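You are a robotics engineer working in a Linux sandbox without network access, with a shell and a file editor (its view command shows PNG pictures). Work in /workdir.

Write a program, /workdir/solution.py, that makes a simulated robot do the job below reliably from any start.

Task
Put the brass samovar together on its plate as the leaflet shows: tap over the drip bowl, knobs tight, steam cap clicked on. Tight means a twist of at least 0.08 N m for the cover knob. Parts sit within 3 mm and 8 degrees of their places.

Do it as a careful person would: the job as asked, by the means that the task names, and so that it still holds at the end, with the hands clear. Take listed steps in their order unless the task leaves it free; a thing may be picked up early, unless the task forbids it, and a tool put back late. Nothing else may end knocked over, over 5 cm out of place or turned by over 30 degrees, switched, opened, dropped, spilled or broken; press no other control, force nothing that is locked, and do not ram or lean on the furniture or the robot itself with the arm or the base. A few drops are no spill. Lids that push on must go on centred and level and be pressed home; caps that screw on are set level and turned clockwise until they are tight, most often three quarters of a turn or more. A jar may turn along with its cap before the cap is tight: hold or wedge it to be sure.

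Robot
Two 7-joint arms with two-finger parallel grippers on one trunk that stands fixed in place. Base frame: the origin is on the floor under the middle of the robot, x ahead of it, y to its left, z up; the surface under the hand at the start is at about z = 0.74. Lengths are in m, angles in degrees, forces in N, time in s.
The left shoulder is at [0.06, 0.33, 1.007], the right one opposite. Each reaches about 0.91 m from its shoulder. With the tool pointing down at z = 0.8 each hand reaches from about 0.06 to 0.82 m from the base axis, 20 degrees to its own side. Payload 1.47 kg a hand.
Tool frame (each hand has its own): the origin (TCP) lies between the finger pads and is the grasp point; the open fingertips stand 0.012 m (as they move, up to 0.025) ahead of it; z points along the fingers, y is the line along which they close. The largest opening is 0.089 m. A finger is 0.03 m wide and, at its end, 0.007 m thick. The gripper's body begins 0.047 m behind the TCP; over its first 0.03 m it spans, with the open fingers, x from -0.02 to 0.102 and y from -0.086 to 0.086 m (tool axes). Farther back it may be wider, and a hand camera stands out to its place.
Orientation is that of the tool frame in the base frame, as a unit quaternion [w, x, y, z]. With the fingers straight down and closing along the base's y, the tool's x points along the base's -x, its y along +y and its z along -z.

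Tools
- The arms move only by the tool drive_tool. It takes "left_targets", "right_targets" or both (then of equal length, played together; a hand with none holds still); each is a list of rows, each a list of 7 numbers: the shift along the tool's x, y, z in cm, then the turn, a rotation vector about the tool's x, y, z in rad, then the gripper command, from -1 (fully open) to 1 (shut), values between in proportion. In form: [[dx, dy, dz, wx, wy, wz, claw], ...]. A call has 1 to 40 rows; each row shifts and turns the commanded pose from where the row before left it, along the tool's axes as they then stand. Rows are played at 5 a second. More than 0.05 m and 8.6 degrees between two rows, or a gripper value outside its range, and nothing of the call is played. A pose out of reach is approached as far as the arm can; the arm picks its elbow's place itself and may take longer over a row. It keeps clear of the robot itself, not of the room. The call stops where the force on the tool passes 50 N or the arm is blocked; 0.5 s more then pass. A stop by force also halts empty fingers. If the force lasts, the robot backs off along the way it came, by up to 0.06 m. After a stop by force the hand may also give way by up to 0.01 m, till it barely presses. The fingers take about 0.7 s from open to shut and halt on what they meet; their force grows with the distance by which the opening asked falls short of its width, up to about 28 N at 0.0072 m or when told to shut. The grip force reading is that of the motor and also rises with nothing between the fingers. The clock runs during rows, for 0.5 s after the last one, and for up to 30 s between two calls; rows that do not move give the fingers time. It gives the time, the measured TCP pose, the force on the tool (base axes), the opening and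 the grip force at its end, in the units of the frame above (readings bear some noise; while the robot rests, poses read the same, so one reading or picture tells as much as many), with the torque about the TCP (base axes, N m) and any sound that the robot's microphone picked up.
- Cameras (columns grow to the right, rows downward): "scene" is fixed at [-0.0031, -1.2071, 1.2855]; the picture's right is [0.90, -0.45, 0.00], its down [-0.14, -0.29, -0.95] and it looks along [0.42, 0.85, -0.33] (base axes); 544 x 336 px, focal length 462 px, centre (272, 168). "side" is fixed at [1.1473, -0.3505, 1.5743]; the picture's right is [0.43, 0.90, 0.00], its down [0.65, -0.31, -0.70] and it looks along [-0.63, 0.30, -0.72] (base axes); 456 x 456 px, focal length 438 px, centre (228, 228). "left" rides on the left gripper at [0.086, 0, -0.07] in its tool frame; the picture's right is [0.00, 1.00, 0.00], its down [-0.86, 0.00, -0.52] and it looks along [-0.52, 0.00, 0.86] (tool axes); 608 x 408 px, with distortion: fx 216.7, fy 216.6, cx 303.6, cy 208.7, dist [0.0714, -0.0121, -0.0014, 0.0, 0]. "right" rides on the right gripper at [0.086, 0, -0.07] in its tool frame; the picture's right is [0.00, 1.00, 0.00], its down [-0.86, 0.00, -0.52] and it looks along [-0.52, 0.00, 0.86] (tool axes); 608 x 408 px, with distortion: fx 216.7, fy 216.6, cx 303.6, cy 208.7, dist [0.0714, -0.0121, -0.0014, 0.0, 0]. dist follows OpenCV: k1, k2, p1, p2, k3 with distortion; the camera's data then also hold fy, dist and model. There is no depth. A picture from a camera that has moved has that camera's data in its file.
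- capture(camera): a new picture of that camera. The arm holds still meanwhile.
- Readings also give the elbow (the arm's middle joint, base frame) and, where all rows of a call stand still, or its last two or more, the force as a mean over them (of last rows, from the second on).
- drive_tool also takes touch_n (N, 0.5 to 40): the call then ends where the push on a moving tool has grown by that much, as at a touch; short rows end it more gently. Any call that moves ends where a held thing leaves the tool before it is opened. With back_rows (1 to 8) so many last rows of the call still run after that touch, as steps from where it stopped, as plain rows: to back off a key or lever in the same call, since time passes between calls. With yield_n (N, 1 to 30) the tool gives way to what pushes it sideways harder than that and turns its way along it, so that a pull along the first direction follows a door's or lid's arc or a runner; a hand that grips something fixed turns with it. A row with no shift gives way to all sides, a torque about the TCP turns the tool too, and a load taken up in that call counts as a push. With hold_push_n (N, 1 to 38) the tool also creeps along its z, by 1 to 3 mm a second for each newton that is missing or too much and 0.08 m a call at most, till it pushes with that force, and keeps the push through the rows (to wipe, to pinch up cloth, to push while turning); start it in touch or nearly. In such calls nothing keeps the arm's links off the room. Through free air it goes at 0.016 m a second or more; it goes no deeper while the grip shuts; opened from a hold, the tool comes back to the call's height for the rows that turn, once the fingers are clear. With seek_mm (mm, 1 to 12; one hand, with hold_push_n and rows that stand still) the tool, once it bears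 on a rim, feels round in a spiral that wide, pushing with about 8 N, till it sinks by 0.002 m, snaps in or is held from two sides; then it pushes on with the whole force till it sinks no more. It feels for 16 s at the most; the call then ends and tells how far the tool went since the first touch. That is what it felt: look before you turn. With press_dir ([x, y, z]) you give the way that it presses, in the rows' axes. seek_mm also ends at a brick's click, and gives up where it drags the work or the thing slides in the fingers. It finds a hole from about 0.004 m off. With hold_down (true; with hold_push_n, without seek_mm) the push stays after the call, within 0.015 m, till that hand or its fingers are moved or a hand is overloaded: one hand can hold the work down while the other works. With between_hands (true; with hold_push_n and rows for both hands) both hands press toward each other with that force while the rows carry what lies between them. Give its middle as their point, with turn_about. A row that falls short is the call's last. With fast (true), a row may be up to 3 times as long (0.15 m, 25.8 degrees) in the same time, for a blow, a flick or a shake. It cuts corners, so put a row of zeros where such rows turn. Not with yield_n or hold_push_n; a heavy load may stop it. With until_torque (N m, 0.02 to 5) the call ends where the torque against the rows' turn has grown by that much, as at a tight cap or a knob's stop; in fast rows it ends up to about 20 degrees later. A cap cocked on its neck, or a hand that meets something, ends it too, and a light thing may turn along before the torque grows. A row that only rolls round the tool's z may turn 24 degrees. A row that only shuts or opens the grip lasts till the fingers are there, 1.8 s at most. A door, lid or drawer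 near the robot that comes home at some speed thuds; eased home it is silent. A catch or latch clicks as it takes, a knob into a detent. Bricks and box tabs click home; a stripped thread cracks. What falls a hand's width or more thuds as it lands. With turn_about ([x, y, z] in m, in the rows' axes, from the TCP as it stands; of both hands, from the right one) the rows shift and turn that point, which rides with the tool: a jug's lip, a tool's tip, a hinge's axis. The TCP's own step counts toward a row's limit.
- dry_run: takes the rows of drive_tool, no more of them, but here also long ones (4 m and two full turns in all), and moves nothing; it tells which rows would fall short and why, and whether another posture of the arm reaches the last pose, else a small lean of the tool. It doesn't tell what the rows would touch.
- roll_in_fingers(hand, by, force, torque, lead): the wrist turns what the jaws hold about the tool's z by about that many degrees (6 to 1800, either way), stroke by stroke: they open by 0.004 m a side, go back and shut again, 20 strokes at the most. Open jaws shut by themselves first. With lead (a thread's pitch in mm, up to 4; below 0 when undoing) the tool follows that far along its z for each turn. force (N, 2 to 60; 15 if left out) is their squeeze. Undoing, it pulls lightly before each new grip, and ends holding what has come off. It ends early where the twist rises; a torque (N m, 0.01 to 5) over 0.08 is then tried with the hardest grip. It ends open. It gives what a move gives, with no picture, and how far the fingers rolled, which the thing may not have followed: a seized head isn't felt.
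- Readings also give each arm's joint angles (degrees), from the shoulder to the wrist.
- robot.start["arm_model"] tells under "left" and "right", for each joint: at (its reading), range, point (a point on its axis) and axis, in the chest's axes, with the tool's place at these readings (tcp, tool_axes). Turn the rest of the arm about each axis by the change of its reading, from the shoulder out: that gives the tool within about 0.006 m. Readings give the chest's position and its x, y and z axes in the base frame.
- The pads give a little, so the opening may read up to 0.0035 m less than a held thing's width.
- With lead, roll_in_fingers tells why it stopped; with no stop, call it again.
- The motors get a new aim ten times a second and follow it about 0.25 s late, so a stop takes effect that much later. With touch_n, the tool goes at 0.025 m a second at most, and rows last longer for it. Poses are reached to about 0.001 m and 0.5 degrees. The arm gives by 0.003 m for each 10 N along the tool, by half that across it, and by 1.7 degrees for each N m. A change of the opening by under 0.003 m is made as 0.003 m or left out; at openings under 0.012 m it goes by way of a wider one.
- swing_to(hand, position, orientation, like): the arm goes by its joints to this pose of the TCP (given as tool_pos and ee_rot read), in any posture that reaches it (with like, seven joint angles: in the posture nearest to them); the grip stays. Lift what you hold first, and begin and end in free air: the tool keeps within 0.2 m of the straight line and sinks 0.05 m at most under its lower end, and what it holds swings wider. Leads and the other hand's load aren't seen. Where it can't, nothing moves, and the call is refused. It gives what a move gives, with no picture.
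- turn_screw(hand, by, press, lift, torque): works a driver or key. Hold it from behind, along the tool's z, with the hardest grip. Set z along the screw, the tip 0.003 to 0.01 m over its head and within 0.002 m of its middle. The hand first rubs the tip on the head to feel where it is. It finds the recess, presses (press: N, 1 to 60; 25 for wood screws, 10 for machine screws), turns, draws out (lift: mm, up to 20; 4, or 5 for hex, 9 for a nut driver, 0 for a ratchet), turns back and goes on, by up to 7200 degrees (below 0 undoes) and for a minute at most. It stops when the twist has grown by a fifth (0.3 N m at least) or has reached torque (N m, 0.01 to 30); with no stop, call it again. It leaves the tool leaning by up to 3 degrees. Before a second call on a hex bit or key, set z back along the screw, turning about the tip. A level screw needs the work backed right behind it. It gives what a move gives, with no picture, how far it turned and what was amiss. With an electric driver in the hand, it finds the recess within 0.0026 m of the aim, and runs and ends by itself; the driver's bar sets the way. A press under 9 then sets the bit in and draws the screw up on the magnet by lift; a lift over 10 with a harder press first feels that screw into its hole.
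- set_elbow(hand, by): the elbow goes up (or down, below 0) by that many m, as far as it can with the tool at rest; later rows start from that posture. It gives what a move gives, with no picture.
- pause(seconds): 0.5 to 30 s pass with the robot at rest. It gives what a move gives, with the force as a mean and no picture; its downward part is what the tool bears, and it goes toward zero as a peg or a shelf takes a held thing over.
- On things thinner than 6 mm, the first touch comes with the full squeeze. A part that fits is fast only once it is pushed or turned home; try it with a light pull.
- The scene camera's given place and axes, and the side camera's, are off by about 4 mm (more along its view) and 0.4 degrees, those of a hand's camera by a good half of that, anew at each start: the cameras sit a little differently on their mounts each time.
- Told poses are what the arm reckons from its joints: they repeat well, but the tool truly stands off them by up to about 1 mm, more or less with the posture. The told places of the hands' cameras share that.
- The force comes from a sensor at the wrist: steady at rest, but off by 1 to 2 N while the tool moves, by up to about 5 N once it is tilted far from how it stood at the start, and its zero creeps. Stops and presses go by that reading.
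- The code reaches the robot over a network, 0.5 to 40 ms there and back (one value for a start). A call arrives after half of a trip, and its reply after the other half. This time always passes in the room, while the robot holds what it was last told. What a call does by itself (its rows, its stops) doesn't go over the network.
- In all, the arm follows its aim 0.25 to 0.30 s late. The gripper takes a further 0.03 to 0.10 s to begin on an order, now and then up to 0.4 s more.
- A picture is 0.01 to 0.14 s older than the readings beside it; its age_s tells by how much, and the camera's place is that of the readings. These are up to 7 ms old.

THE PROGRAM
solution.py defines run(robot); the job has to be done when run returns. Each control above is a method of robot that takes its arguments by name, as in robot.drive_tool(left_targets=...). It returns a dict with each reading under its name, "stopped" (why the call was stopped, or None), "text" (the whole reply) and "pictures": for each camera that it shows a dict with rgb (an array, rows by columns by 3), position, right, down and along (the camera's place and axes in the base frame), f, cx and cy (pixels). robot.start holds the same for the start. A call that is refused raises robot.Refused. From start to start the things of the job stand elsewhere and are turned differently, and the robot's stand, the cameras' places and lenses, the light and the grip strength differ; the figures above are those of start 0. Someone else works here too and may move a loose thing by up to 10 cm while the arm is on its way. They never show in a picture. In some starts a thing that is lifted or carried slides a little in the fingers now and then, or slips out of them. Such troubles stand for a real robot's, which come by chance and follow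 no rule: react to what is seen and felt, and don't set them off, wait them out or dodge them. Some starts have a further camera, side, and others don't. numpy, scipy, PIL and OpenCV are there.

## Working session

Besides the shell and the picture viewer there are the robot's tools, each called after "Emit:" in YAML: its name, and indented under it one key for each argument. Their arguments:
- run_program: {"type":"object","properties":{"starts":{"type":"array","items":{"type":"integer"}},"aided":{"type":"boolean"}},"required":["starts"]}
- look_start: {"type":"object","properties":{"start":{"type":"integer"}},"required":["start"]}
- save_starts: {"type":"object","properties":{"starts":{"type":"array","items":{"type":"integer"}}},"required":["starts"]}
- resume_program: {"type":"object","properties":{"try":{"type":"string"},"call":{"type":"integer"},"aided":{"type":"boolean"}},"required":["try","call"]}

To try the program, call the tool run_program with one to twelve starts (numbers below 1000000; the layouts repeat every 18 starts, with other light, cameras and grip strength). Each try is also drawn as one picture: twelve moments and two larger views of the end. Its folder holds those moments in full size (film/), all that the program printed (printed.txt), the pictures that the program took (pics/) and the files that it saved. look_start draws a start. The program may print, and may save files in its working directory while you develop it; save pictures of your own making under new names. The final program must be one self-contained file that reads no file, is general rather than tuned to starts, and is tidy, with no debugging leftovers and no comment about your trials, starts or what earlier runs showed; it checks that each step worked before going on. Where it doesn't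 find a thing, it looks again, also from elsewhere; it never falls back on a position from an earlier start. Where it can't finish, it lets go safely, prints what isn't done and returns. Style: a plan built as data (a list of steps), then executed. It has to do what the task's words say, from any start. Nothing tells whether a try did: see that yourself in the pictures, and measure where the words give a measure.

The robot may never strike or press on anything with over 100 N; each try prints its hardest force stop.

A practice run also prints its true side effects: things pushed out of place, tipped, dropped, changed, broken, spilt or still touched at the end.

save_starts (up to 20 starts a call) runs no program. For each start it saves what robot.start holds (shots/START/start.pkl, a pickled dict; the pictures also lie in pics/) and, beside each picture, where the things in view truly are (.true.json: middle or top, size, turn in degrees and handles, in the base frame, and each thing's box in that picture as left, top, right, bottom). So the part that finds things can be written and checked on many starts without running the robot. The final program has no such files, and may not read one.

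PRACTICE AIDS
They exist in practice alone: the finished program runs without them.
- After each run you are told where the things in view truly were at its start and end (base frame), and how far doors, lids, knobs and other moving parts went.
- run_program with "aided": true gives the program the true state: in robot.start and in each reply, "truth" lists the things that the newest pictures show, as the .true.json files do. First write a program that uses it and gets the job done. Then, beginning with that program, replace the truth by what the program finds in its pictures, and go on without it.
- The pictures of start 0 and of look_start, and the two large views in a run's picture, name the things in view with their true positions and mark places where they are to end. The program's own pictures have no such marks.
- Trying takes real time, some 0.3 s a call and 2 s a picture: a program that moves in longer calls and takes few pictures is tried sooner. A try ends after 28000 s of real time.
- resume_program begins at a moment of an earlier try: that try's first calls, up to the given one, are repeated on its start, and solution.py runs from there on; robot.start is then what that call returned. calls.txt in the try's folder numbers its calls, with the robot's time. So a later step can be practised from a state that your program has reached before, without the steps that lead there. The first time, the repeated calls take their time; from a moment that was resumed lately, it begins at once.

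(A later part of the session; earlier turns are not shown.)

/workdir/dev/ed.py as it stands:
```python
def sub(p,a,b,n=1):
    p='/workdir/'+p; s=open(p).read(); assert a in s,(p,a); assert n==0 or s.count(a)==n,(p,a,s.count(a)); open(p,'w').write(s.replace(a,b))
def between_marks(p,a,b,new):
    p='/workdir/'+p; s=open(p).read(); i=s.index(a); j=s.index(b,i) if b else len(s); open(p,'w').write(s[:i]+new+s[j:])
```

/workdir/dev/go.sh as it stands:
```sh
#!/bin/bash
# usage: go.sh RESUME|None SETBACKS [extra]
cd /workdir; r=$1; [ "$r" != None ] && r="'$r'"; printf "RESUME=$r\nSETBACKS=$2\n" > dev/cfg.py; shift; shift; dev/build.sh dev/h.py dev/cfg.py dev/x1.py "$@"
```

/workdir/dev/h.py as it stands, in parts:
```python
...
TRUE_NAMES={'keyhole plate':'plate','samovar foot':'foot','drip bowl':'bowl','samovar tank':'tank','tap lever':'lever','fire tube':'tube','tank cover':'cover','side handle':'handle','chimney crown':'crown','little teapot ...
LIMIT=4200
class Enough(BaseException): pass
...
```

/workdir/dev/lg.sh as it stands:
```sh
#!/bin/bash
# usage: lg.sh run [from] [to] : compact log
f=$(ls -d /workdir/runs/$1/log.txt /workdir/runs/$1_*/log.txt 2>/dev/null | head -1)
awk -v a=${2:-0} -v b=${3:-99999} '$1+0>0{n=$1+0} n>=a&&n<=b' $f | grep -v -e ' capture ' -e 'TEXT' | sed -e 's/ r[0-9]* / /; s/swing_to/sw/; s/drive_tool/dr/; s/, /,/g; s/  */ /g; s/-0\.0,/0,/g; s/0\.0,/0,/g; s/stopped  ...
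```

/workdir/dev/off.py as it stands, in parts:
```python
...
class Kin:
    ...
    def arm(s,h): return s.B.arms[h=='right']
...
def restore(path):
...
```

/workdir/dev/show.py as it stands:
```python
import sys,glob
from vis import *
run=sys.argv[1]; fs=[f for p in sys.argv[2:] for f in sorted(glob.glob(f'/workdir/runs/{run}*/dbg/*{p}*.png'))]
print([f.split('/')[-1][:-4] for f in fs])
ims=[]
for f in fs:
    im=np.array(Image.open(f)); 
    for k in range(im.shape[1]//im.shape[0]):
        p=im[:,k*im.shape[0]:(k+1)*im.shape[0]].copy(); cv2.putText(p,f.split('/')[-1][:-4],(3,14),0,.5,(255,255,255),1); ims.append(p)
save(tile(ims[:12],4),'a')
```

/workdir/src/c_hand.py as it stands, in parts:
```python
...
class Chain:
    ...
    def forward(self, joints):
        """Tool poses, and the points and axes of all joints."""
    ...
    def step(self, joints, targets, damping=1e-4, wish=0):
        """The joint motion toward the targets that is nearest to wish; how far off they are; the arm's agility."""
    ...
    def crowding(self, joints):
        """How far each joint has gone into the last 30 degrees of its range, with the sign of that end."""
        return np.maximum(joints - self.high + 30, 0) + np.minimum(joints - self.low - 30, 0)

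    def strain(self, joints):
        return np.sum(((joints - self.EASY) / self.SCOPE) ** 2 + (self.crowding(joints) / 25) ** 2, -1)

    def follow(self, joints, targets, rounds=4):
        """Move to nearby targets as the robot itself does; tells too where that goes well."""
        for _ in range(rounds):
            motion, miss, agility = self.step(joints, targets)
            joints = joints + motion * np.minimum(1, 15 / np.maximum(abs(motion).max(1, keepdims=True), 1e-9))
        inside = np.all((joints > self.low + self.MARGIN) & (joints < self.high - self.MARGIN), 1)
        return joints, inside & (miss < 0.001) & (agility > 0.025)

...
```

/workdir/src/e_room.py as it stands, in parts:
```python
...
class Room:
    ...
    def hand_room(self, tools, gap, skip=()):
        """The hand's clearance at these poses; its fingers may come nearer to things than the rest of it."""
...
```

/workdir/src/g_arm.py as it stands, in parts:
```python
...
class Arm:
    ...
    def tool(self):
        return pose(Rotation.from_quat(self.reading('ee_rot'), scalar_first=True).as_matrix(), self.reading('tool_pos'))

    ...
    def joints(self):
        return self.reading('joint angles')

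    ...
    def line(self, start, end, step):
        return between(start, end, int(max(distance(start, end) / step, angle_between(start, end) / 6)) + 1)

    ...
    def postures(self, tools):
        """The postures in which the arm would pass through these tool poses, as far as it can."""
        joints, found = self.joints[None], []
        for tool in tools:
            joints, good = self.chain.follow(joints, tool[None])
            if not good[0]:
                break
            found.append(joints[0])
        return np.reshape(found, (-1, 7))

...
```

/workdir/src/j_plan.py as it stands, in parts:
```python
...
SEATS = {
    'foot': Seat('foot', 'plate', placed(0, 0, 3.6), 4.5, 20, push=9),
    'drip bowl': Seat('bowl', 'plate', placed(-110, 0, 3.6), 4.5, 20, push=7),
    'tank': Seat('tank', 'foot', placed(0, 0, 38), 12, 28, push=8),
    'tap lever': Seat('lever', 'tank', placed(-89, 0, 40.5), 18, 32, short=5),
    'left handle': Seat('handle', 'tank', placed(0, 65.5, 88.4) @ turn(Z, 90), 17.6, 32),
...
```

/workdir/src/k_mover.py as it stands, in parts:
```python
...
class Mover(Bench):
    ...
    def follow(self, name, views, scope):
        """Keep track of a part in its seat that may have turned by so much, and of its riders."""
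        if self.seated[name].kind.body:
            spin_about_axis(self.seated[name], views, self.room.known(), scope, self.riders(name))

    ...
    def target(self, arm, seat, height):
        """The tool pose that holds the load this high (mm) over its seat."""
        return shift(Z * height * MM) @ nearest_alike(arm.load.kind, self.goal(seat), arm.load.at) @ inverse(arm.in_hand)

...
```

View /workdir/runs/030_start4/film.png

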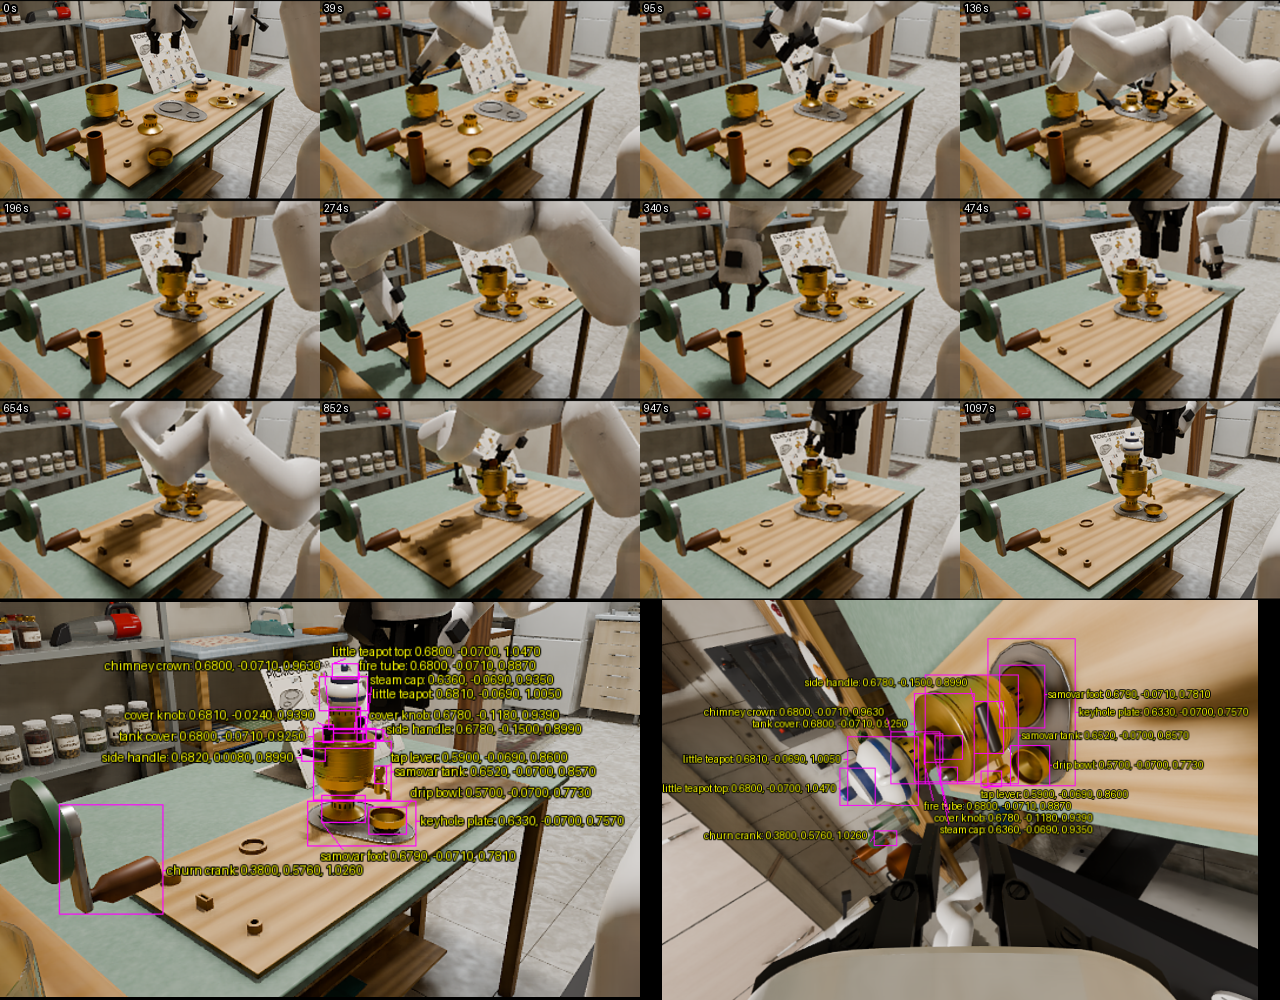

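```bash
cd /workdir/dev; W=150 ./lg.sh 030 572 592; python3 show.py 030 sits_lever
```

```text
 # examine pot 1 [1. 0.54] true-mine [-0.2 0.3 0.3] tilt 0/0.1 yaw 10.0/9.7
 # plan pot 1 seat 681 right 2.4
573 t972.2 dr right 1x[0,0,0,0,0,0.0] c-0.38 [0.6804,-0.2986,0.8963] F [-0.7,-1.1,-0.6] M [0.08,-0.09,0.07] gap 0.0616 0.1 
574 t973.8 sw right [0.7187,-0.3568,0.8827] [-4,34,2,86,2,50,-14] F [0.2,-0.7,-0.6] M [0.11,0.01,0.03] gap 0.0616 0.0 
 # near pot 1 right (0,0,63.5) lean 10 in part 10
576 t975.4 dr right 3x[0.03,0.01,3.1,0,-0.01,0.01] c-0.38 [0.7234,-0.3557,0.8522] F [-0.2,-1.0,-1.3] M [0.15,-0.05,0.03] gap 0.0616 0.0 
577 t976.9 dr right 4x[0,0,1.9,0,0,0.0] c-0.38 {'touch_n': 4} [0.7271,-0.3556,0.8334] F [-0.1,-0.6,-1.3] M [0.08,-0.04,0.02] gap 0.0616 0.0 
578 t978.4 dr right 1x[0,0,0,0,0,0.0] c1.00 [0.727,-0.3554,0.833] F [0.1,-0.5,-1.2] M [0.09,-0.01,0.01] gap 0.0519 23.4 
579 t979.9 dr right 5x[0.67,-0.01,-3.94,0,0,0.0] c1.00 [0.7267,-0.3553,0.873] F [0,-0.7,-3.6] M [0.11,-0.01,0.02] gap 0.0519 23.1 
580 t981.8 sw right [0.6617,-0.1398,1.1399] [18,30,1,49,-4,91,20] F [0.1,-0.5,-3.1] M [0.08,-0.04,0.02] gap 0.0519 23.3 
581 t982.7 sw right [0.6773,-0.0714,1.0771] [23,37,2,50,-6,84,26] F [0,-0.9,-2.7] M [0.13,-0.03,0.03] gap 0.0519 22.5 
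582 t984.9 sw left [0.5504,0.3443,1.1803] [8,-20,4,119,-47,57,-9] F [0.2,-0.6,-0.4] M [0.08,-0.02,0.05] gap 0.0288 0.1 
583 t986.6 sw left [0.6028,-0.0184,1.0644] [24,6,8,113,-94,15,-13] F [0.3,-0.1,-0.3] M [0.01,-0.01,0.02] gap 0.0288 0.1 
 # sight pot 1 [0.52 0.6 ] true-mine [-0.8 1.3 -0.5] tilt 2/2.2 yaw -1.0/-0.9 true-mine [-1.6 -0.3 0. ] tilt 0/0.1 yaw -1.0/-1.2
586 t990.0 sw left [0.5496,0.3465,1.179] [10,-20,2,120,-48,57,-10] F [0.5,-0.6,-0.4] M [0.09,0,0.08] gap 0.0288 0.1 
587 t991.6 sw left [0.2797,0.3603,1.1396] [-5,-47,-1,126,-1,100,-6] F [-0.1,-1.1,-0.3] M [0.14,-0.04,0.01] gap 0.0288 0.1 
 # SETBACK no free way to bring the pot 1
588 t993.5 sw right [0.6619,-0.1403,1.1387] [18,30,2,51,-4,90,20] F [-0.5,-0.9,-3.0] M [0.13,-0.07,0.03] gap 0.0519 22.9 
589 t996.6 sw right [0.5264,-0.3286,0.8627] [4,3,-3,134,0,34,1] F [-0.4,-0.8,-3.0] M [0.11,-0.07,0.02] gap 0.0519 22.9 
 # sight pot 1 [0.61 1. ] true-mine [0.4 0.2 1.1] tilt 1/2.1 yaw 0.0/-0.3
591 t998.1 dr right 1x[0.04,0.02,-0.19,0,0.04,-0.01] c1.00 [0.5263,-0.3287,0.8653] F [-0.2,-0.8,-3.0] M [0.11,-0.03,0.02] gap 0.0519 22.6 
 # sight pot 1 [0.59 1. ] true-mine [0.8 0.4 1.5] tilt 1/0.1 yaw 1.0/-0.2
['604_sits_lever']
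```

View /workdir/v/a.png

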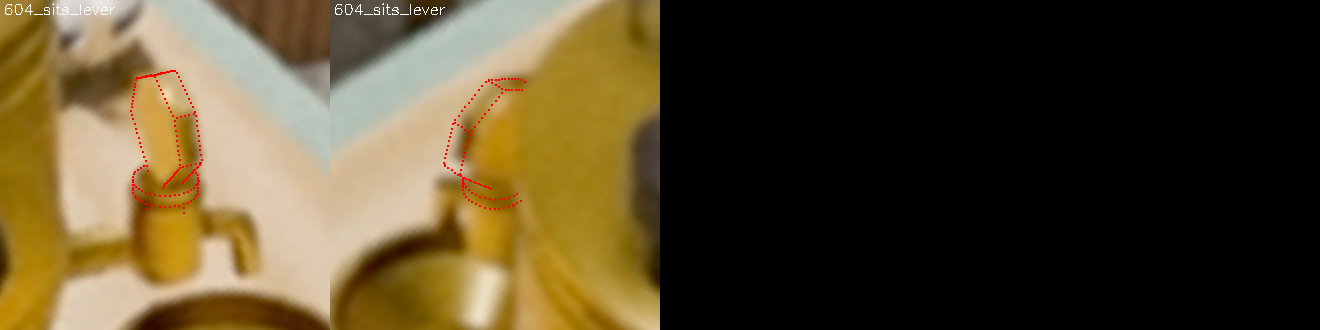

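```bash
cd /workdir/dev; cat > tmp.py <<'E'
from off import *
import glob
f=glob.glob('../runs/030_start4/dbg/585*sight_pot.pkl')[0]
B,T,V=restore(f[8:]); arm=B.arms[1]; seat=SEATS['teapot']
print(arm.chain.low,arm.chain.high)
hover,low=(B.target(arm,seat,h) for h in (seat.lift,0))
way=np.r_[arm.line(arm.tool,hover,.02),arm.line(hover,low,.02)]
q=arm.joints[None]
for t in way:
    q,g=arm.chain.follow(q,t[None]); print(q.round(),g,arm.chain.step(q,t[None])[1:],B.room.hand_room(t[None],arm.gap+.003,[T[0]]))
for e in (20,30,40,50,60,80,100,130):
    q=np.array([[23,37,2,e,-6,84,26.]]); print(e,arm.chain.step(q,arm.chain.forward(q)[0])[2],arm.chain.strain(q))
E
python3 tmp.py
```

```text
[-175. -116. -175.   -3. -175.  -95. -175.] [175. 118. 175. 157. 175. 178. 175.]
[[23. 43.  2. 39. -5. 91. 26.]] [False] (array([3.58870482e-06]), array([0.02386555])) [0.01333333]
[[23. 40.  2. 45. -5. 87. 26.]] [ True] (array([2.80387971e-11]), array([0.03022509])) [0.01333333]
[[23. 39.  2. 50. -5. 84. 26.]] [ True] (array([4.06211799e-10]), array([0.03485151])) [0.01333333]
20 [0.01076486] [0.58629112]
30 [0.0139562] [0.41698202]
40 [0.02455244] [0.34260186]
50 [0.03511034] [0.28475062]
60 [0.04461468] [0.24342831]
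80 [0.06042347] [0.21037045]
100 [0.07282152] [0.24342831]
130 [0.08531428] [0.43138202]
```

```bash
cd /workdir/dev; cat > tmp.py <<'E'
from ed import *
sub('src/c_hand.py','''        return np.sum(((joints - self.EASY) / self.SCOPE) ** 2 + (self.crowding(joints) / 25) ** 2, -1)
''','''        stretch = np.maximum(65 - joints[..., 3], 0) / 20
        return np.sum(((joints - self.EASY) / self.SCOPE) ** 2 + (self.crowding(joints) / 25) ** 2, -1) + stretch ** 2
''')
sub('src/c_hand.py','''    def follow(self, joints, targets, rounds=4):''','''    def follow(self, joints, targets, rounds=4, least_agility=0.025):''')
sub('src/c_hand.py','''(agility > 0.025)''','''(agility > least_agility)''')
sub('src/g_arm.py','''self.chain.follow(joints, tool[None])
''','''self.chain.follow(joints, tool[None], least_agility=0.016)
''')
sub('dev/h.py','LIMIT=4200','LIMIT=6000')
E
python3 tmp.py; cd /workdir; dev/go.sh None 7
```

```text
(no output)
```

Emit:
run_program:
  starts: [19,20,29,31,35,18,28,32]
  aided: true

```text
start 19: the program ran to its end; ended at 1445 s after 817 calls; force stops 0; side effects: none; picture: runs/031_start19/film.png
truly, at the start (base frame, m): keyhole plate middle [0.533, 0.03, 0.757], turned -90.0 degrees; samovar foot middle [0.51, 0.232, 0.777], turned -130.0 degrees; drip bowl middle [0.349, 0.297, 0.765], turned -36.0 degrees; samovar tank middle [0.751, 0.122, 0.802], turned -9.0 degrees; tap lever middle [0.64, 0.46, 0.777], turned 173.0 degrees; fire tube middle [0.613, 0.35, 0.822], turned 51.0 degrees; tank cover middle [0.445, -0.155, 0.763], turned -90.0 degrees; side handle middle [0.475, 0.437, 0.757], turned -173.0 degrees; side handle middle [0.477, -0.427, 0.754], turned -39.0 degrees; chimney crown middle [0.57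, -0.12, 0.77], turned -90.0 degrees; little teapot middle [0.627, -0.309, 0.786], turned -96.0 degrees; little teapot top middle [0.685, -0.159, 0.767], turned 109.0 degrees; cover knob middle [0.46, -0.363, 0.763], turned 0.0 degrees; cover knob middle [0.529, -0.378, 0.762], turned -130.0 degrees; steam cap middle [0.539, -0.318, 0.76], turned 166.0 degrees; samovar parts board middle [0.53, 0.03, 0.756], turned -90.0 degrees
truly, at the end (base frame, m): keyhole plate middle [0.536, 0.032, 0.757], turned -89.0 degrees; samovar foot middle [0.583, 0.032, 0.781], turned -56.0 degrees; drip bowl middle [0.472, 0.03, 0.773], turned -48.0 degrees; samovar tank middle [0.554, 0.032, 0.857], turned -90.0 degrees; tap lever middle [0.493, 0.033, 0.86], turned 90.0 degrees; fire tube middle [0.583, 0.033, 0.887], turned -10.0 degrees; tank cover middle [0.582, 0.033, 0.925], turned -92.0 degrees; side handle middle [0.582, 0.111, 0.899], turned 90.0 degrees; side handle middle [0.582, -0.047, 0.899], turned -90.0 degrees; chimney crown middle [0.583, 0.032, 0.963], turned -135.0 degrees; little teapot middle [0.583, 0.033, 1.005], turned -90.0 degrees; little teapot top middle [0.583, 0.033, 1.047], turned 79.0 degrees; cover knob middle [0.584, 0.08, 0.939], turned 123.0 degrees; cover knob middle [0.581, -0.014, 0.939], turned -66.0 degrees; steam cap middle [0.538, 0.034, 0.935], turned 161.0 degrees; churn crank middle [0.28, 0.676, 1.026], turned to 0.0 degrees (shut 0.0, open 360.0)
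truly, parts that move: churn crank turns from 0 (shut) to 360 (open) degrees: 0 at the start, 0 to 0 on the way, 0 at the end
[survey  0-37 t53 r377 c76] [clear  37-37 t53 r377 c0] [put foot 37-78 t138 r507 c9] [put drip bowl 78-104 t173 r571 c5] [put tank 104-137 t218 r656 c8] [put tap lever 137-175 t277 r740 c11] [put left handle 175-222 t350 r846 c14] [put right handle 222-334 t630 r1406 c125] put right handle: the handle 2 could not be brought into a useful position
[inspect  335-340 t641 r1424 c2] [put right handle 340-405 t782 r1659 c52] [put fire tube 405-429 t821 r1723 c6] [put cover 429-454 t862 r1799 c14] [put steam cap 454-484 t900 r1868 c4] [click steam cap 484-508 t934 r1926 c7] [put left knob 508-533 t968 r1979 c5] [put right knob 533-559 t1003 r2026 c4] [tighten left knob 559-620 t1135 r2389 c5] [tighten right knob 620-718 t1304 r2856 c4] [put crown 718-743 t1335 r2906 c5] [put teapot 743-774 t1385 r2988 c15] [put teapot top 774-799 t1418 r3046 c6] [inspect  799-811 t1441 r3081 c7] LEFT []
== end at call 812 clock 1445.3 real 3085

start 20: the program ran to its end; ended at 1227 s after 752 calls; force stops 0; side effects: none; picture: runs/031_start20/film.png
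truly, at the start (base frame, m): keyhole plate middle [0.633, -0.07, 0.757], turned -90.0 degrees; samovar foot middle [0.631, 0.156, 0.777], turned -101.0 degrees; drip bowl middle [0.463, 0.212, 0.769], turned 120.0 degrees; samovar tank middle [0.863, 0.149, 0.791], turned 18.0 degrees; tap lever middle [0.579, 0.256, 0.777], turned -17.0 degrees; fire tube middle [0.699, 0.33, 0.822], turned 148.0 degrees; tank cover middle [0.529, -0.255, 0.763], turned -94.0 degrees; side handle middle [0.61, 0.376, 0.75], turned 72.0 degrees; side handle middle [0.667, -0.484, 0.757], turned -90.0 degrees; chimney crown middle [0.67, -0.22, 0.77], turned -90.0 degrees; little teapot middle [0.73, -0.355, 0.786], turned -80.0 degrees; little teapot top middle [0.76, -0.21, 0.767], turned -90.0 degrees; cover knob middle [0.548, -0.434, 0.763], turned -80.0 degrees; cover knob middle [0.566, -0.552, 0.75], turned -130.0 degrees; steam cap middle [0.642, -0.41, 0.76], turned 24.0 degrees; samovar parts board middle [0.63, -0.07, 0.756], turned -90.0 degrees
truly, at the end (base frame, m): keyhole plate middle [0.63, -0.072, 0.757], turned -91.0 degrees; samovar foot middle [0.677, -0.073, 0.781], turned -149.0 degrees; drip bowl middle [0.567, -0.072, 0.773], turned 90.0 degrees; samovar tank middle [0.649, -0.073, 0.857], turned -90.0 degrees; tap lever middle [0.588, -0.073, 0.86], turned -88.0 degrees; fire tube middle [0.678, -0.073, 0.887], turned 72.0 degrees; tank cover middle [0.678, -0.073, 0.925], turned -91.0 degrees; side handle middle [0.678, -0.151, 0.899], turned -90.0 degrees; side handle middle [0.677, 0.007, 0.899], turned 90.0 degrees; chimney crown middle [0.677, -0.073, 0.963], turned -151.0 degrees; little teapot middle [0.677, -0.073, 1.005], turned -91.0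 degrees; little teapot top middle [0.677, -0.074, 1.047], turned -120.0 degrees; cover knob middle [0.677, -0.12, 0.939], turned -95.0 degrees; cover knob middle [0.678, -0.026, 0.939], turned 133.0 degrees; steam cap middle [0.634, -0.072, 0.935], turned 120.0 degrees; churn crank middle [0.38, 0.576, 1.026], turned to 0.0 degrees (shut 0.0, open 360.0)
truly, parts that move: churn crank turns from 0 (shut) to 360 (open) degrees: 0 at the start, 0 to 0 on the way, 0 at the end
[survey  0-39 t81 r434 c96] [clear  39-39 t81 r434 c0] [put foot 39-151 t233 r747 c20] [put drip bowl 151-177 t275 r818 c9] [put tank 177-226 t345 r947 c13] [put tap lever 226-263 t397 r1039 c9] [put left handle 263-287 t431 r1098 c5] [put right handle 287-324 t485 r1218 c11] [put fire tube 324-348 t525 r1301 c6] [put cover 348-371 t562 r1386 c8] [put steam cap 371-403 t610 r1478 c6] [click steam cap 403-426 t637 r1522 c2] [put left knob 426-452 t677 r1585 c5] [put right knob 452-477 t714 r1645 c5] [tighten left knob 477-575 t934 r2321 c4] [tighten right knob 575-656 t1082 r2743 c3] [put crown 656-681 t1116 r2797 c4] [put teapot 681-707 t1155 r2866 c10] [put teapot top 707-734 t1192 r2927 c5] [inspect  734-749 t1220 r2968 c8] LEFT []
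== end at call 751 clock 1227.0 real 2975

start 29: the program ran to its end; ended at 1377 s after 799 calls; force stops 0; side effects: none; picture: runs/031_start29/film.png
truly, at the start (base frame, m): keyhole plate middle [0.489, -0.022, 0.757], turned -90.0 degrees; samovar foot middle [0.386, 0.138, 0.777], turned -90.0 degrees; drip bowl middle [0.337, 0.261, 0.769], turned -109.0 degrees; samovar tank middle [0.693, 0.173, 0.802], turned -13.0 degrees; tap lever middle [0.45, 0.339, 0.777], turned 148.0 degrees; fire tube middle [0.54, 0.364, 0.822], turned 24.0 degrees; tank cover middle [0.341, -0.201, 0.763], turned 23.0 degrees; side handle middle [0.468, 0.42, 0.756], turned 10.0 degrees; side handle middle [0.347, -0.403, 0.757], turned -179.0 degrees; chimney crown middle [0.474, -0.16, 0.77], turned -103.0 degrees; little teapot middle [0.533, -0.503, 0.774], turned -14.0 degrees; little teapot top middle [0.616, -0.162, 0.767], turned -90.0 degrees; cover knob middle [0.476, -0.368, 0.763], turned 138.0 degrees; cover knob middle [0.431, -0.371, 0.763], turned -80.0 degrees; steam cap middle [0.571, -0.41, 0.76], turned -119.0 degrees; samovar parts board middle [0.486, -0.022, 0.756], turned -90.0 degrees
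truly, at the end (base frame, m): keyhole plate middle [0.493, -0.022, 0.757], turned -90.0 degrees; samovar foot middle [0.54, -0.022, 0.781], turned -119.0 degrees; drip bowl middle [0.429, -0.023, 0.773], turned -63.0 degrees; samovar tank middle [0.512, -0.023, 0.857], turned -89.0 degrees; tap lever middle [0.451, -0.023, 0.86], turned 91.0 degrees; fire tube middle [0.54, -0.022, 0.887], turned 100.0 degrees; tank cover middle [0.539, -0.022, 0.925], turned -91.0 degrees; side handle middle [0.538, 0.057, 0.899], turned 91.0 degrees; side handle middle [0.541, -0.101, 0.899], turned -89.0 degrees; chimney crown middle [0.54, -0.022, 0.963], turned -88.0 degrees; little teapot middle [0.541, -0.021, 1.005], turned -91.0 degrees; little teapot top middle [0.541, -0.021, 1.047], turned -130.0 degrees; cover knob middle [0.54, 0.025, 0.939], turned 99.0 degrees; cover knob middle [0.539, -0.069, 0.939], turned -78.0 degrees; steam cap middle [0.495, -0.021, 0.935], turned 135.0 degrees; churn crank middle [0.23, 0.626, 1.026], turned to 0.0 degrees (shut 0.0, open 360.0)
truly, parts that move: churn crank turns from 0 (shut) to 360 (open) degrees: 0 at the start, 0 to 0 on the way, 0 at the end
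[survey  0-44 t90 r420 c84] [clear  44-44 t90 r420 c0] [put foot 44-88 t154 r555 c12] [put drip bowl 88-111 t184 r618 c5] [put tank 111-140 t225 r700 c6] [put tap lever 140-172 t288 r814 c26] [put left handle 172-222 t365 r941 c14] [put right handle 222-267 t435 r1076 c14] [put fire tube 267-290 t473 r1166 c7] [put cover 290-315 t520 r1292 c17] [put steam cap 315-345 t576 r1397 c14] put steam cap: the cap 1 is not where it was
[inspect  347-352 t589 r1419 c2] [put steam cap 352-372 t630 r1497 c11] put steam cap: the cap 1 is not where it was
[inspect  374-379 t641 r1515 c2] [put steam cap 379-460 t765 r1729 c21] [click steam cap 460-481 t786 r1771 c1] [put left knob 481-507 t825 r1845 c7] [put right knob 507-536 t866 r1921 c5] [tighten left knob 536-615 t1036 r2478 c5] [tighten right knob 615-704 t1221 r3024 c4] [put crown 704-731 t1262 r3098 c6] [put teapot 731-759 t1308 r3181 c12] [put teapot top 759-782 t1340 r3230 c6] [inspect  782-798 t1373 r3272 c8] LEFT []
== end at call 799 clock 1377.1 real 3276

start 31: the program ran to its end; ended at 2213 s after 1292 calls; force stops 0; side effects: none; picture: runs/031_start31/film.png
truly, at the start (base frame, m): keyhole plate middle [0.526, -0.077, 0.757], turned -91.0 degrees; samovar foot middle [0.425, 0.085, 0.777], turned -91.0 degrees; drip bowl middle [0.562, 0.126, 0.769], turned 66.0 degrees; samovar tank middle [0.753, 0.082, 0.791], turned 16.0 degrees; tap lever middle [0.57, 0.357, 0.777], turned -64.0 degrees; fire tube middle [0.485, 0.282, 0.822], turned -94.0 degrees; tank cover middle [0.377, -0.249, 0.763], turned -112.0 degrees; side handle middle [0.502, 0.365, 0.75], turned 72.0 degrees; side handle middle [0.467, -0.516, 0.752], turned 55.0 degrees; chimney crown middle [0.561, -0.227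, 0.77], turned -91.0 degrees; little teapot middle [0.628, -0.323, 0.786], turned -10.0 degrees; little teapot top middle [0.707, -0.066, 0.762], turned 170.0 degrees; cover knob middle [0.559, -0.438, 0.763], turned 108.0 degrees; cover knob middle [0.656, -0.489, 0.763], turned -46.0 degrees; steam cap middle [0.422, -0.457, 0.76], turned 85.0 degrees; samovar parts board middle [0.523, -0.077, 0.756], turned -91.0 degrees
truly, at the end (base frame, m): keyhole plate middle [0.527, -0.077, 0.757], turned -91.0 degrees; samovar foot middle [0.574, -0.077, 0.781], turned -121.0 degrees; drip bowl middle [0.463, -0.076, 0.773], turned 30.0 degrees; samovar tank middle [0.546, -0.076, 0.857], turned -91.0 degrees; tap lever middle [0.485, -0.075, 0.86], turned -90.0 degrees; fire tube middle [0.56, -0.109, 0.9], turned -20.0 degrees; tank cover middle [0.524, 0.233, 0.763], turned -105.0 degrees; side handle middle [0.572, -0.156, 0.899], turned -91.0 degrees; side handle middle [0.576, 0.002, 0.899], turned 89.0 degrees; chimney crown middle [0.561, -0.227, 0.77], turned -91.0 degrees; little teapot middle [0.628, -0.323, 0.786], turned -10.0 degrees; little teapot top middle [0.48, -0.376, 0.767], turned -99.0 degrees; cover knob middle [0.512, 0.188, 0.777], turned -50.0 degrees; cover knob middle [0.536, 0.279, 0.777], turned 108.0 degrees; steam cap middle [0.482, 0.244, 0.773], turned 147.0 degrees; churn crank middle [0.28, 0.576, 1.026], turned to 0.0 degrees (shut 0.0, open 360.0)
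truly, parts that move: churn crank turns from 0 (shut) to 360 (open) degrees: 0 at the start, 0 to 0 on the way, 0 at the end
[survey  0-43 t94 r439 c91] [clear  43-63 t127 r493 c3] [put foot 63-86 t156 r544 c5] [put drip bowl 86-110 t186 r606 c6] [put tank 110-157 t266 r751 c28] [put tap lever 157-187 t331 r863 c27] [put left handle 187-214 t371 r930 c5] [put right handle 214-263 t447 r1090 c16] [put fire tube 263-287 t490 r1176 c7] [put cover 287-311 t524 r1256 c9] [put steam cap 311-338 t566 r1345 c5] [click steam cap 338-361 t590 r1393 c1] [put left knob 361-386 t625 r1458 c6] [put right knob 386-411 t661 r1515 c5] [tighten left knob 411-484 t827 r2031 c5] [tighten right knob 484-622 t1070 r2733 c4] tighten right knob: the right knob did not get tight
the right knob is not in its seat
[inspect  624-637 t1098 r2773 c5] [put right knob 637-661 t1138 r2866 c20] put right knob: the knob 1 could not be lined up
the left knob is not in its seat
the steam cap is not in its seat
the fire tube is not in its seat, and other parts rest on it
[inspect  681-704 t1210 r2986 c11] [put steam cap 704-819 t1406 r3261 c46] put steam cap: no way to take the cap 1
the fire tube is not in its seat, and other parts rest on it
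[inspect  820-831 t1431 r3297 c7] [put steam cap 831-940 t1612 r3587 c41] put steam cap: the cap 1 was not found
the fire tube is not in its seat, and other parts rest on it
[inspect  941-954 t1641 r3631 c6] [put steam cap 954-1053 t1800 r3891 c33] put steam cap: the cap 1 was not found
the fire tube is not in its seat, and other parts rest on it
[inspect  1054-1065 t1825 r3930 c6] [put steam cap 1065-1159 t1984 r4175 c32] put steam cap: the cap 1 was not found
the fire tube is not in its seat, and other parts rest on it
[inspect  1160-1171 t2008 r4208 c6] [put steam cap 1171-1284 t2202 r4506 c45] put steam cap: the cap 1 was not found
[inspect  1285-1290 t2213 r4524 c2] ENOUGH [('put', 'steam cap')]
== end at call 1290 clock 2213.0 real 4524

start 35: the program ran to its end; ended at 307 s after 182 calls; force stops 0; side effects: none; picture: runs/031_start35/film.png
truly, at the start (base frame, m): keyhole plate middle [0.633, -0.02, 0.757], turned -90.0 degrees; samovar foot middle [0.53, 0.14, 0.777], turned -90.0 degrees; drip bowl middle [0.498, 0.292, 0.769], turned -168.0 degrees; samovar tank middle [0.858, 0.208, 0.802], turned 64.0 degrees; tap lever middle [0.573, 0.408, 0.777], turned 77.0 degrees; fire tube middle [0.653, 0.284, 0.822], turned -56.0 degrees; tank cover middle [0.512, -0.196, 0.763], turned -92.0 degrees; side handle middle [0.646, 0.501, 0.754], turned -108.0 degrees; side handle middle [0.664, -0.492, 0.754], turned -172.0 degrees; chimney crown middle [0.67, -0.17, 0.77], turned -90.0 degrees; little teapot middle [0.706, -0.273, 0.786], turned -13.0 degrees; little teapot top middle [0.844, 0.014, 0.755], turned 155.0 degrees; cover knob middle [0.518, -0.342, 0.762], turned 160.0 degrees; cover knob middle [0.545, -0.452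, 0.762], turned -104.0 degrees; steam cap middle [0.65, -0.459, 0.76], turned -143.0 degrees; samovar parts board middle [0.63, -0.02, 0.756], turned -90.0 degrees
truly, at the end (base frame, m): keyhole plate middle [0.633, -0.022, 0.757], turned -91.0 degrees; samovar foot middle [0.679, -0.023, 0.781], turned -121.0 degrees; drip bowl middle [0.57, -0.022, 0.773], turned 117.0 degrees; samovar tank middle [0.858, 0.208, 0.802], turned 64.0 degrees; tap lever middle [0.573, 0.408, 0.777], turned 77.0 degrees; fire tube middle [0.653, 0.284, 0.822], turned -56.0 degrees; tank cover middle [0.512, -0.196, 0.763], turned -92.0 degrees; side handle middle [0.646, 0.501, 0.754], turned -108.0 degrees; side handle middle [0.664, -0.492, 0.754], turned -172.0 degrees; chimney crown middle [0.67, -0.17, 0.77], turned -90.0 degrees; little teapot middle [0.706, -0.273, 0.786], turned -13.0 degrees; little teapot top middle [0.65, 0.136, 0.767], turned -131.0 degrees; cover knob middle [0.517, -0.345, 0.763], turned -110.0 degrees; cover knob middle [0.541, -0.451, 0.763], turned 167.0 degrees; steam cap middle [0.649, -0.458, 0.76], turned 137.0 degrees; churn crank middle [0.38, 0.626, 1.026], turned to 0.0 degrees (shut 0.0, open 360.0)
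truly, parts that move: churn crank turns from 0 (shut) to 360 (open) degrees: 0 at the start, 0 to 0 on the way, 0 at the end
[survey  0-34 t45 r321 c71] [clear  34-53 t104 r400 c2] [put foot 53-99 t166 r540 c10] [put drip bowl 99-125 t205 r619 c6] [put tank 125-130 t212 r631 c2] put tank: no way to take the tank 1
[inspect  131-136 t223 r649 c1] [put tank 136-139 t228 r658 c1] put tank: no way to take the tank 1
[inspect  140-145 t238 r673 c1] [put tank 145-148 t244 r682 c1] put tank: no way to take the tank 1
[inspect  149-154 t255 r697 c1] [put tank 154-157 t262 r706 c1] put tank: no way to take the tank 1
[inspect  158-163 t273 r721 c1] [put tank 163-166 t278 r730 c1] put tank: no way to take the tank 1
[inspect  167-172 t289 r742 c1] [put tank 172-175 t294 r751 c1] put tank: no way to take the tank 1
[inspect  176-181 t304 r765 c1] LEFT [('put', 'tank'), ('put', 'tap lever'), ('put', 'left handle'), ('put', 'right handle'), ('put', 'fire tube'), ('put', 'cover'), ('put', 'steam cap'), ('click', 'steam cap'), ('put', 'left knob'), ('put', 'right knob'), ('tighten', 'left knob'), ('tighten', 'right knob'), ('put', 'crown'), ('put', 'teapot'), ('put', 'teapot top'), ('inspect',)]
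== end at call 182 clock 306.7 real 767

start 18: the program ran to its end; ended at 1101 s after 633 calls; force stops 0; side effects: none; picture: runs/031_start18/film.png
truly, at the start (base frame, m): keyhole plate middle [0.483, -0.02, 0.757], turned -90.0 degrees; samovar foot middle [0.333, 0.134, 0.777], turned -172.0 degrees; drip bowl middle [0.32, 0.271, 0.769], turned -13.0 degrees; samovar tank middle [0.684, 0.185, 0.802], turned -3.0 degrees; tap lever middle [0.569, 0.44, 0.765], turned -173.0 degrees; fire tube middle [0.458, 0.52, 0.76], turned 0.0 degrees; tank cover middle [0.385, -0.198, 0.763], turned -73.0 degrees; side handle middle [0.512, 0.356, 0.757], turned -117.0 degrees; side handle middle [0.426, -0.397, 0.757], turned 28.0 degrees; chimney crown middle [0.52, -0.17, 0.77], turned -90.0 degrees; little teapot middle [0.58, -0.305, 0.786], turned -80.0 degrees; little teapot top middle [0.686, -0.032, 0.755], turned -158.0 degrees; cover knob middle [0.431, -0.306, 0.762], turned 139.0 degrees; cover knob middle [0.566, -0.475, 0.75], turned -114.0 degrees; steam cap middle [0.493, -0.285, 0.76], turned 153.0 degrees; samovar parts board middle [0.48, -0.02, 0.756], turned -90.0 degrees
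truly, at the end (base frame, m): keyhole plate middle [0.483, -0.02, 0.757], turned -90.0 degrees; samovar foot middle [0.531, -0.02, 0.781], turned 157.0 degrees; drip bowl middle [0.421, -0.02, 0.773], turned 16.0 degrees; samovar tank middle [0.503, -0.02, 0.857], turned -91.0 degrees; tap lever middle [0.441, -0.018, 0.86], turned 89.0 degrees; fire tube middle [0.53, -0.021, 0.887], turned -143.0 degrees; tank cover middle [0.529, -0.021, 0.925], turned -93.0 degrees; side handle middle [0.528, -0.1, 0.899], turned -91.0 degrees; side handle middle [0.533, 0.058, 0.899], turned 89.0 degrees; chimney crown middle [0.53, -0.022, 0.963], turned -105.0 degrees; little teapot middle [0.53, -0.021, 1.005], turned -89.0 degrees; little teapot top middle [0.53, -0.021, 1.047], turned -142.0 degrees; cover knob middle [0.532, 0.026, 0.939], turned 151.0 degrees; cover knob middle [0.527, -0.068, 0.939], turned -13.0 degrees; steam cap middle [0.486, -0.018, 0.936], turned 158.0 degrees; churn crank middle [0.23, 0.626, 1.026], turned to 0.0 degrees (shut 0.0, open 360.0)
truly, parts that move: churn crank turns from 0 (shut) to 360 (open) degrees: 0 at the start, 0 to 0 on the way, 0 at the end
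[survey  0-41 t64 r391 c78] [clear  41-59 t116 r461 c3] [put foot 59-81 t145 r523 c7] [put drip bowl 81-105 t179 r588 c6] [put tank 105-132 t217 r670 c5] [put tap lever 132-157 t263 r753 c18] [put left handle 157-183 t302 r815 c7] [put right handle 183-242 t407 r1024 c33] [put fire tube 242-288 t479 r1169 c11] [put cover 288-316 t524 r1296 c15] [put steam cap 316-345 t567 r1389 c7] [click steam cap 345-345 t567 r1389 c0] [put left knob 345-372 t604 r1471 c6] [put right knob 372-401 t644 r1545 c4] [tighten left knob 401-474 t817 r2076 c5] [tighten right knob 474-554 t986 r2616 c4] [put crown 554-578 t1018 r2672 c4] [put teapot 578-601 t1051 r2725 c6] [put teapot top 601-625 t1086 r2786 c6] [inspect  625-631 t1096 r2804 c4] LEFT []
== end at call 632 clock 1100.9 real 2809

start 28: the program ran to its end; ended at 1929 s after 926 calls; force stops 0; side effects: none; picture: runs/031_start28/film.png
truly, at the start (base frame, m): keyhole plate middle [0.583, -0.02, 0.757], turned -90.0 degrees; samovar foot middle [0.48, 0.14, 0.777], turned -90.0 degrees; drip bowl middle [0.429, 0.244, 0.769], turned -176.0 degrees; samovar tank middle [0.7, 0.235, 0.814], turned -96.0 degrees; tap lever middle [0.513, 0.457, 0.765], turned -21.0 degrees; fire tube middle [0.568, 0.417, 0.822], turned 174.0 degrees; tank cover middle [0.495, -0.205, 0.763], turned -90.0 degrees; side handle middle [0.65, 0.386, 0.766], turned 108.0 degrees; side handle middle [0.586, -0.414, 0.768], turned 127.0 degrees; chimney crown middle [0.62, -0.17, 0.77], turned -90.0 degrees; little teapot middle [0.67, -0.274, 0.786], turned 167.0 degrees; little teapot top middle [0.71, -0.16, 0.767], turned -90.0 degrees; cover knob middle [0.502, -0.437, 0.763], turned 74.0 degrees; cover knob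 middle [0.66, -0.379, 0.763], turned -47.0 degrees; steam cap middle [0.687, -0.418, 0.76], turned 30.0 degrees; samovar parts board middle [0.58, -0.02, 0.756], turned -90.0 degrees
truly, at the end (base frame, m): keyhole plate middle [0.583, -0.02, 0.757], turned -90.0 degrees; samovar foot middle [0.631, -0.02, 0.781], turned -120.0 degrees; drip bowl middle [0.52, -0.019, 0.773], turned -146.0 degrees; samovar tank middle [0.603, -0.019, 0.857], turned -90.0 degrees; tap lever middle [0.542, -0.018, 0.86], turned -90.0 degrees; fire tube middle [0.568, 0.417, 0.822], turned 174.0 degrees; tank cover middle [0.495, -0.205, 0.763], turned -90.0 degrees; side handle middle [0.511, 0.219, 0.766], turned 61.0 degrees; side handle middle [0.63, 0.06, 0.899], turned 90.0 degrees; chimney crown middle [0.62, -0.17, 0.77], turned -90.0 degrees; little teapot middle [0.67, -0.274, 0.786], turned 167.0 degrees; little teapot top middle [0.71, -0.16, 0.767], turned -90.0 degrees; cover knob middle [0.502, -0.437, 0.763], turned 74.0 degrees; cover knob middle [0.66, -0.379, 0.763], turned -47.0 degrees; steam cap middle [0.687, -0.418, 0.76], turned 30.0 degrees; churn crank middle [0.33, 0.626, 1.026], turned to 0.0 degrees (shut 0.0, open 360.0)
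truly, parts that move: churn crank turns from 0 (shut) to 360 (open) degrees: 0 at the start, 0 to 0 on the way, 0 at the end
[survey  0-34 t44 r308 c70] [clear  34-34 t44 r308 c0] [put foot 34-56 t108 r426 c8] [put drip bowl 56-84 t150 r523 c10] [put tank 84-111 t196 r625 c15] [put tap lever 111-144 t246 r706 c6] [put left handle 144-166 t279 r762 c6] [put right handle 166-320 t569 r1427 c119] put right handle: no free way to bring the handle 1
[inspect  334-339 t598 r1487 c2] [put right handle 339-448 t849 r1922 c99] put right handle: the handle 1 could not be brought into a useful position
[inspect  449-460 t871 r1960 c5] [put right handle 460-565 t1106 r2350 c95] put right handle: the handle 1 could not be brought into a useful position
[inspect  566-571 t1117 r2367 c2] [put right handle 571-681 t1352 r2740 c90] put right handle: the handle 1 could not be brought into a useful position
[inspect  682-687 t1364 r2758 c2] [put right handle 687-796 t1618 r3164 c105] put right handle: the handle 1 could not be brought into a useful position
[inspect  797-802 t1629 r3181 c2] [put right handle 802-910 t1904 r3625 c125] put right handle: the handle 1 could not be brought into a useful position
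[inspect  911-922 t1925 r3662 c4] LEFT [('put', 'right handle'), ('put', 'fire tube'), ('put', 'cover'), ('put', 'steam cap'), ('click', 'steam cap'), ('put', 'left knob'), ('put', 'right knob'), ('tighten', 'left knob'), ('tighten', 'right knob'), ('put', 'crown'), ('put', 'teapot'), ('put', 'teapot top'), ('inspect',)]
== end at call 923 clock 1929.0 real 3666

start 32: the program ran to its end; ended at 2036 s after 1070 calls; force stops 0; side effects: none; picture: runs/031_start32/film.png
truly, at the start (base frame, m): keyhole plate middle [0.483, 0.03, 0.757], turned -90.0 degrees; samovar foot middle [0.38, 0.19, 0.777], turned -90.0 degrees; drip bowl middle [0.37, 0.305, 0.769], turned -90.0 degrees; samovar tank middle [0.537, 0.245, 0.814], turned -90.0 degrees; tap lever middle [0.439, 0.444, 0.777], turned -32.0 degrees; fire tube middle [0.533, 0.391, 0.822], turned -100.0 degrees; tank cover middle [0.395, -0.155, 0.763], turned -90.0 degrees; side handle middle [0.571, 0.466, 0.75], turned 88.0 degrees; side handle middle [0.571, -0.387, 0.766], turned -140.0 degrees; chimney crown middle [0.52, -0.12, 0.77], turned -90.0 degrees; little teapot middle [0.58, -0.255, 0.786], turned -80.0 degrees; little teapot top middle [0.668, 0.1, 0.761], turned 12.0 degrees; cover knob middle [0.43, -0.362, 0.763], turned -96.0 degrees; cover knob middle [0.474, -0.285, 0.763], turned -54.0 degrees; steam cap middle [0.463, -0.439, 0.748], turned -55.0 degrees; samovar parts board middle [0.48, 0.03, 0.756], turned -90.0 degrees
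truly, at the end (base frame, m): keyhole plate middle [0.483, 0.029, 0.757], turned -90.0 degrees; samovar foot middle [0.53, 0.028, 0.781], turned -106.0 degrees; drip bowl middle [0.42, 0.03, 0.773], turned -104.0 degrees; samovar tank middle [0.502, 0.029, 0.857], turned -91.0 degrees; tap lever middle [0.441, 0.031, 0.86], turned -91.0 degrees; fire tube middle [0.53, 0.028, 0.887], turned -61.0 degrees; tank cover middle [0.53, 0.028, 0.925], turned -93.0 degrees; side handle middle [0.532, 0.107, 0.899], turned 89.0 degrees; side handle middle [0.528, -0.051, 0.899], turned -91.0 degrees; chimney crown middle [0.531, 0.028, 0.963], turned -121.0 degrees; little teapot middle [0.531, 0.028, 1.005], turned -91.0 degrees; little teapot top middle [0.531, 0.028, 1.047], turned -35.0 degrees; cover knob middle [0.532, 0.075, 0.939], turned 168.0 degrees; cover knob middle [0.527, -0.019, 0.939], turned -86.0 degrees; steam cap middle [0.486, 0.031, 0.935], turned 143.0 degrees; churn crank middle [0.23, 0.676, 1.026], turned to 0.0 degrees (shut 0.0, open 360.0)
truly, parts that move: churn crank turns from 0 (shut) to 360 (open) degrees: 0 at the start, 0 to 0 on the way, 0 at the end
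[survey  0-45 t94 r450 c94] [clear  45-64 t123 r497 c3] [put foot 64-92 t162 r567 c5] [put drip bowl 92-106 t184 r600 c3] put drip bowl: the bowl 1 slipped out of the fingers
[inspect  109-114 t199 r624 c1] [put drip bowl 114-153 t260 r735 c15] [put tank 153-178 t293 r790 c6] [put tap lever 178-207 t339 r855 c6] [put left handle 207-227 t375 r914 c8] put left handle: the handle 2 slipped out of the fingers
[inspect  228-233 t384 r932 c2] [put left handle 233-250 t421 r1012 c13] put left handle: the handle 2 slipped out of the fingers
[inspect  252-257 t433 r1033 c2] [put left handle 257-292 t503 r1201 c28] [put right handle 292-326 t582 r1353 c29] put right handle: the right fingers did not meet what they were to hold
[inspect  330-335 t597 r1376 c2] [put right handle 335-456 t873 r1833 c112] put right handle: the handle 1 could not be brought into a useful position
[inspect  457-462 t884 r1848 c2] [put right handle 462-547 t1095 r2175 c100] put right handle: the handle 1 slipped out of the fingers
[inspect  550-555 t1108 r2193 c2] [put right handle 555-696 t1395 r2632 c102] [put fire tube 696-720 t1432 r2685 c5] [put cover 720-745 t1469 r2747 c9] [put steam cap 745-771 t1505 r2808 c3] [click steam cap 771-794 t1539 r2860 c8] [put left knob 794-817 t1571 r2912 c5] [put right knob 817-842 t1608 r2965 c6] [tighten left knob 842-915 t1775 r3453 c5] [tighten right knob 915-980 t1912 r3923 c5] [put crown 980-1004 t1949 r3982 c5] [put teapot 1004-1027 t1981 r4044 c8] [put teapot top 1027-1053 t2019 r4110 c7] [inspect  1053-1062 t2031 r4134 c4] LEFT []
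== end at call 1063 clock 2036.1 real 4138
```

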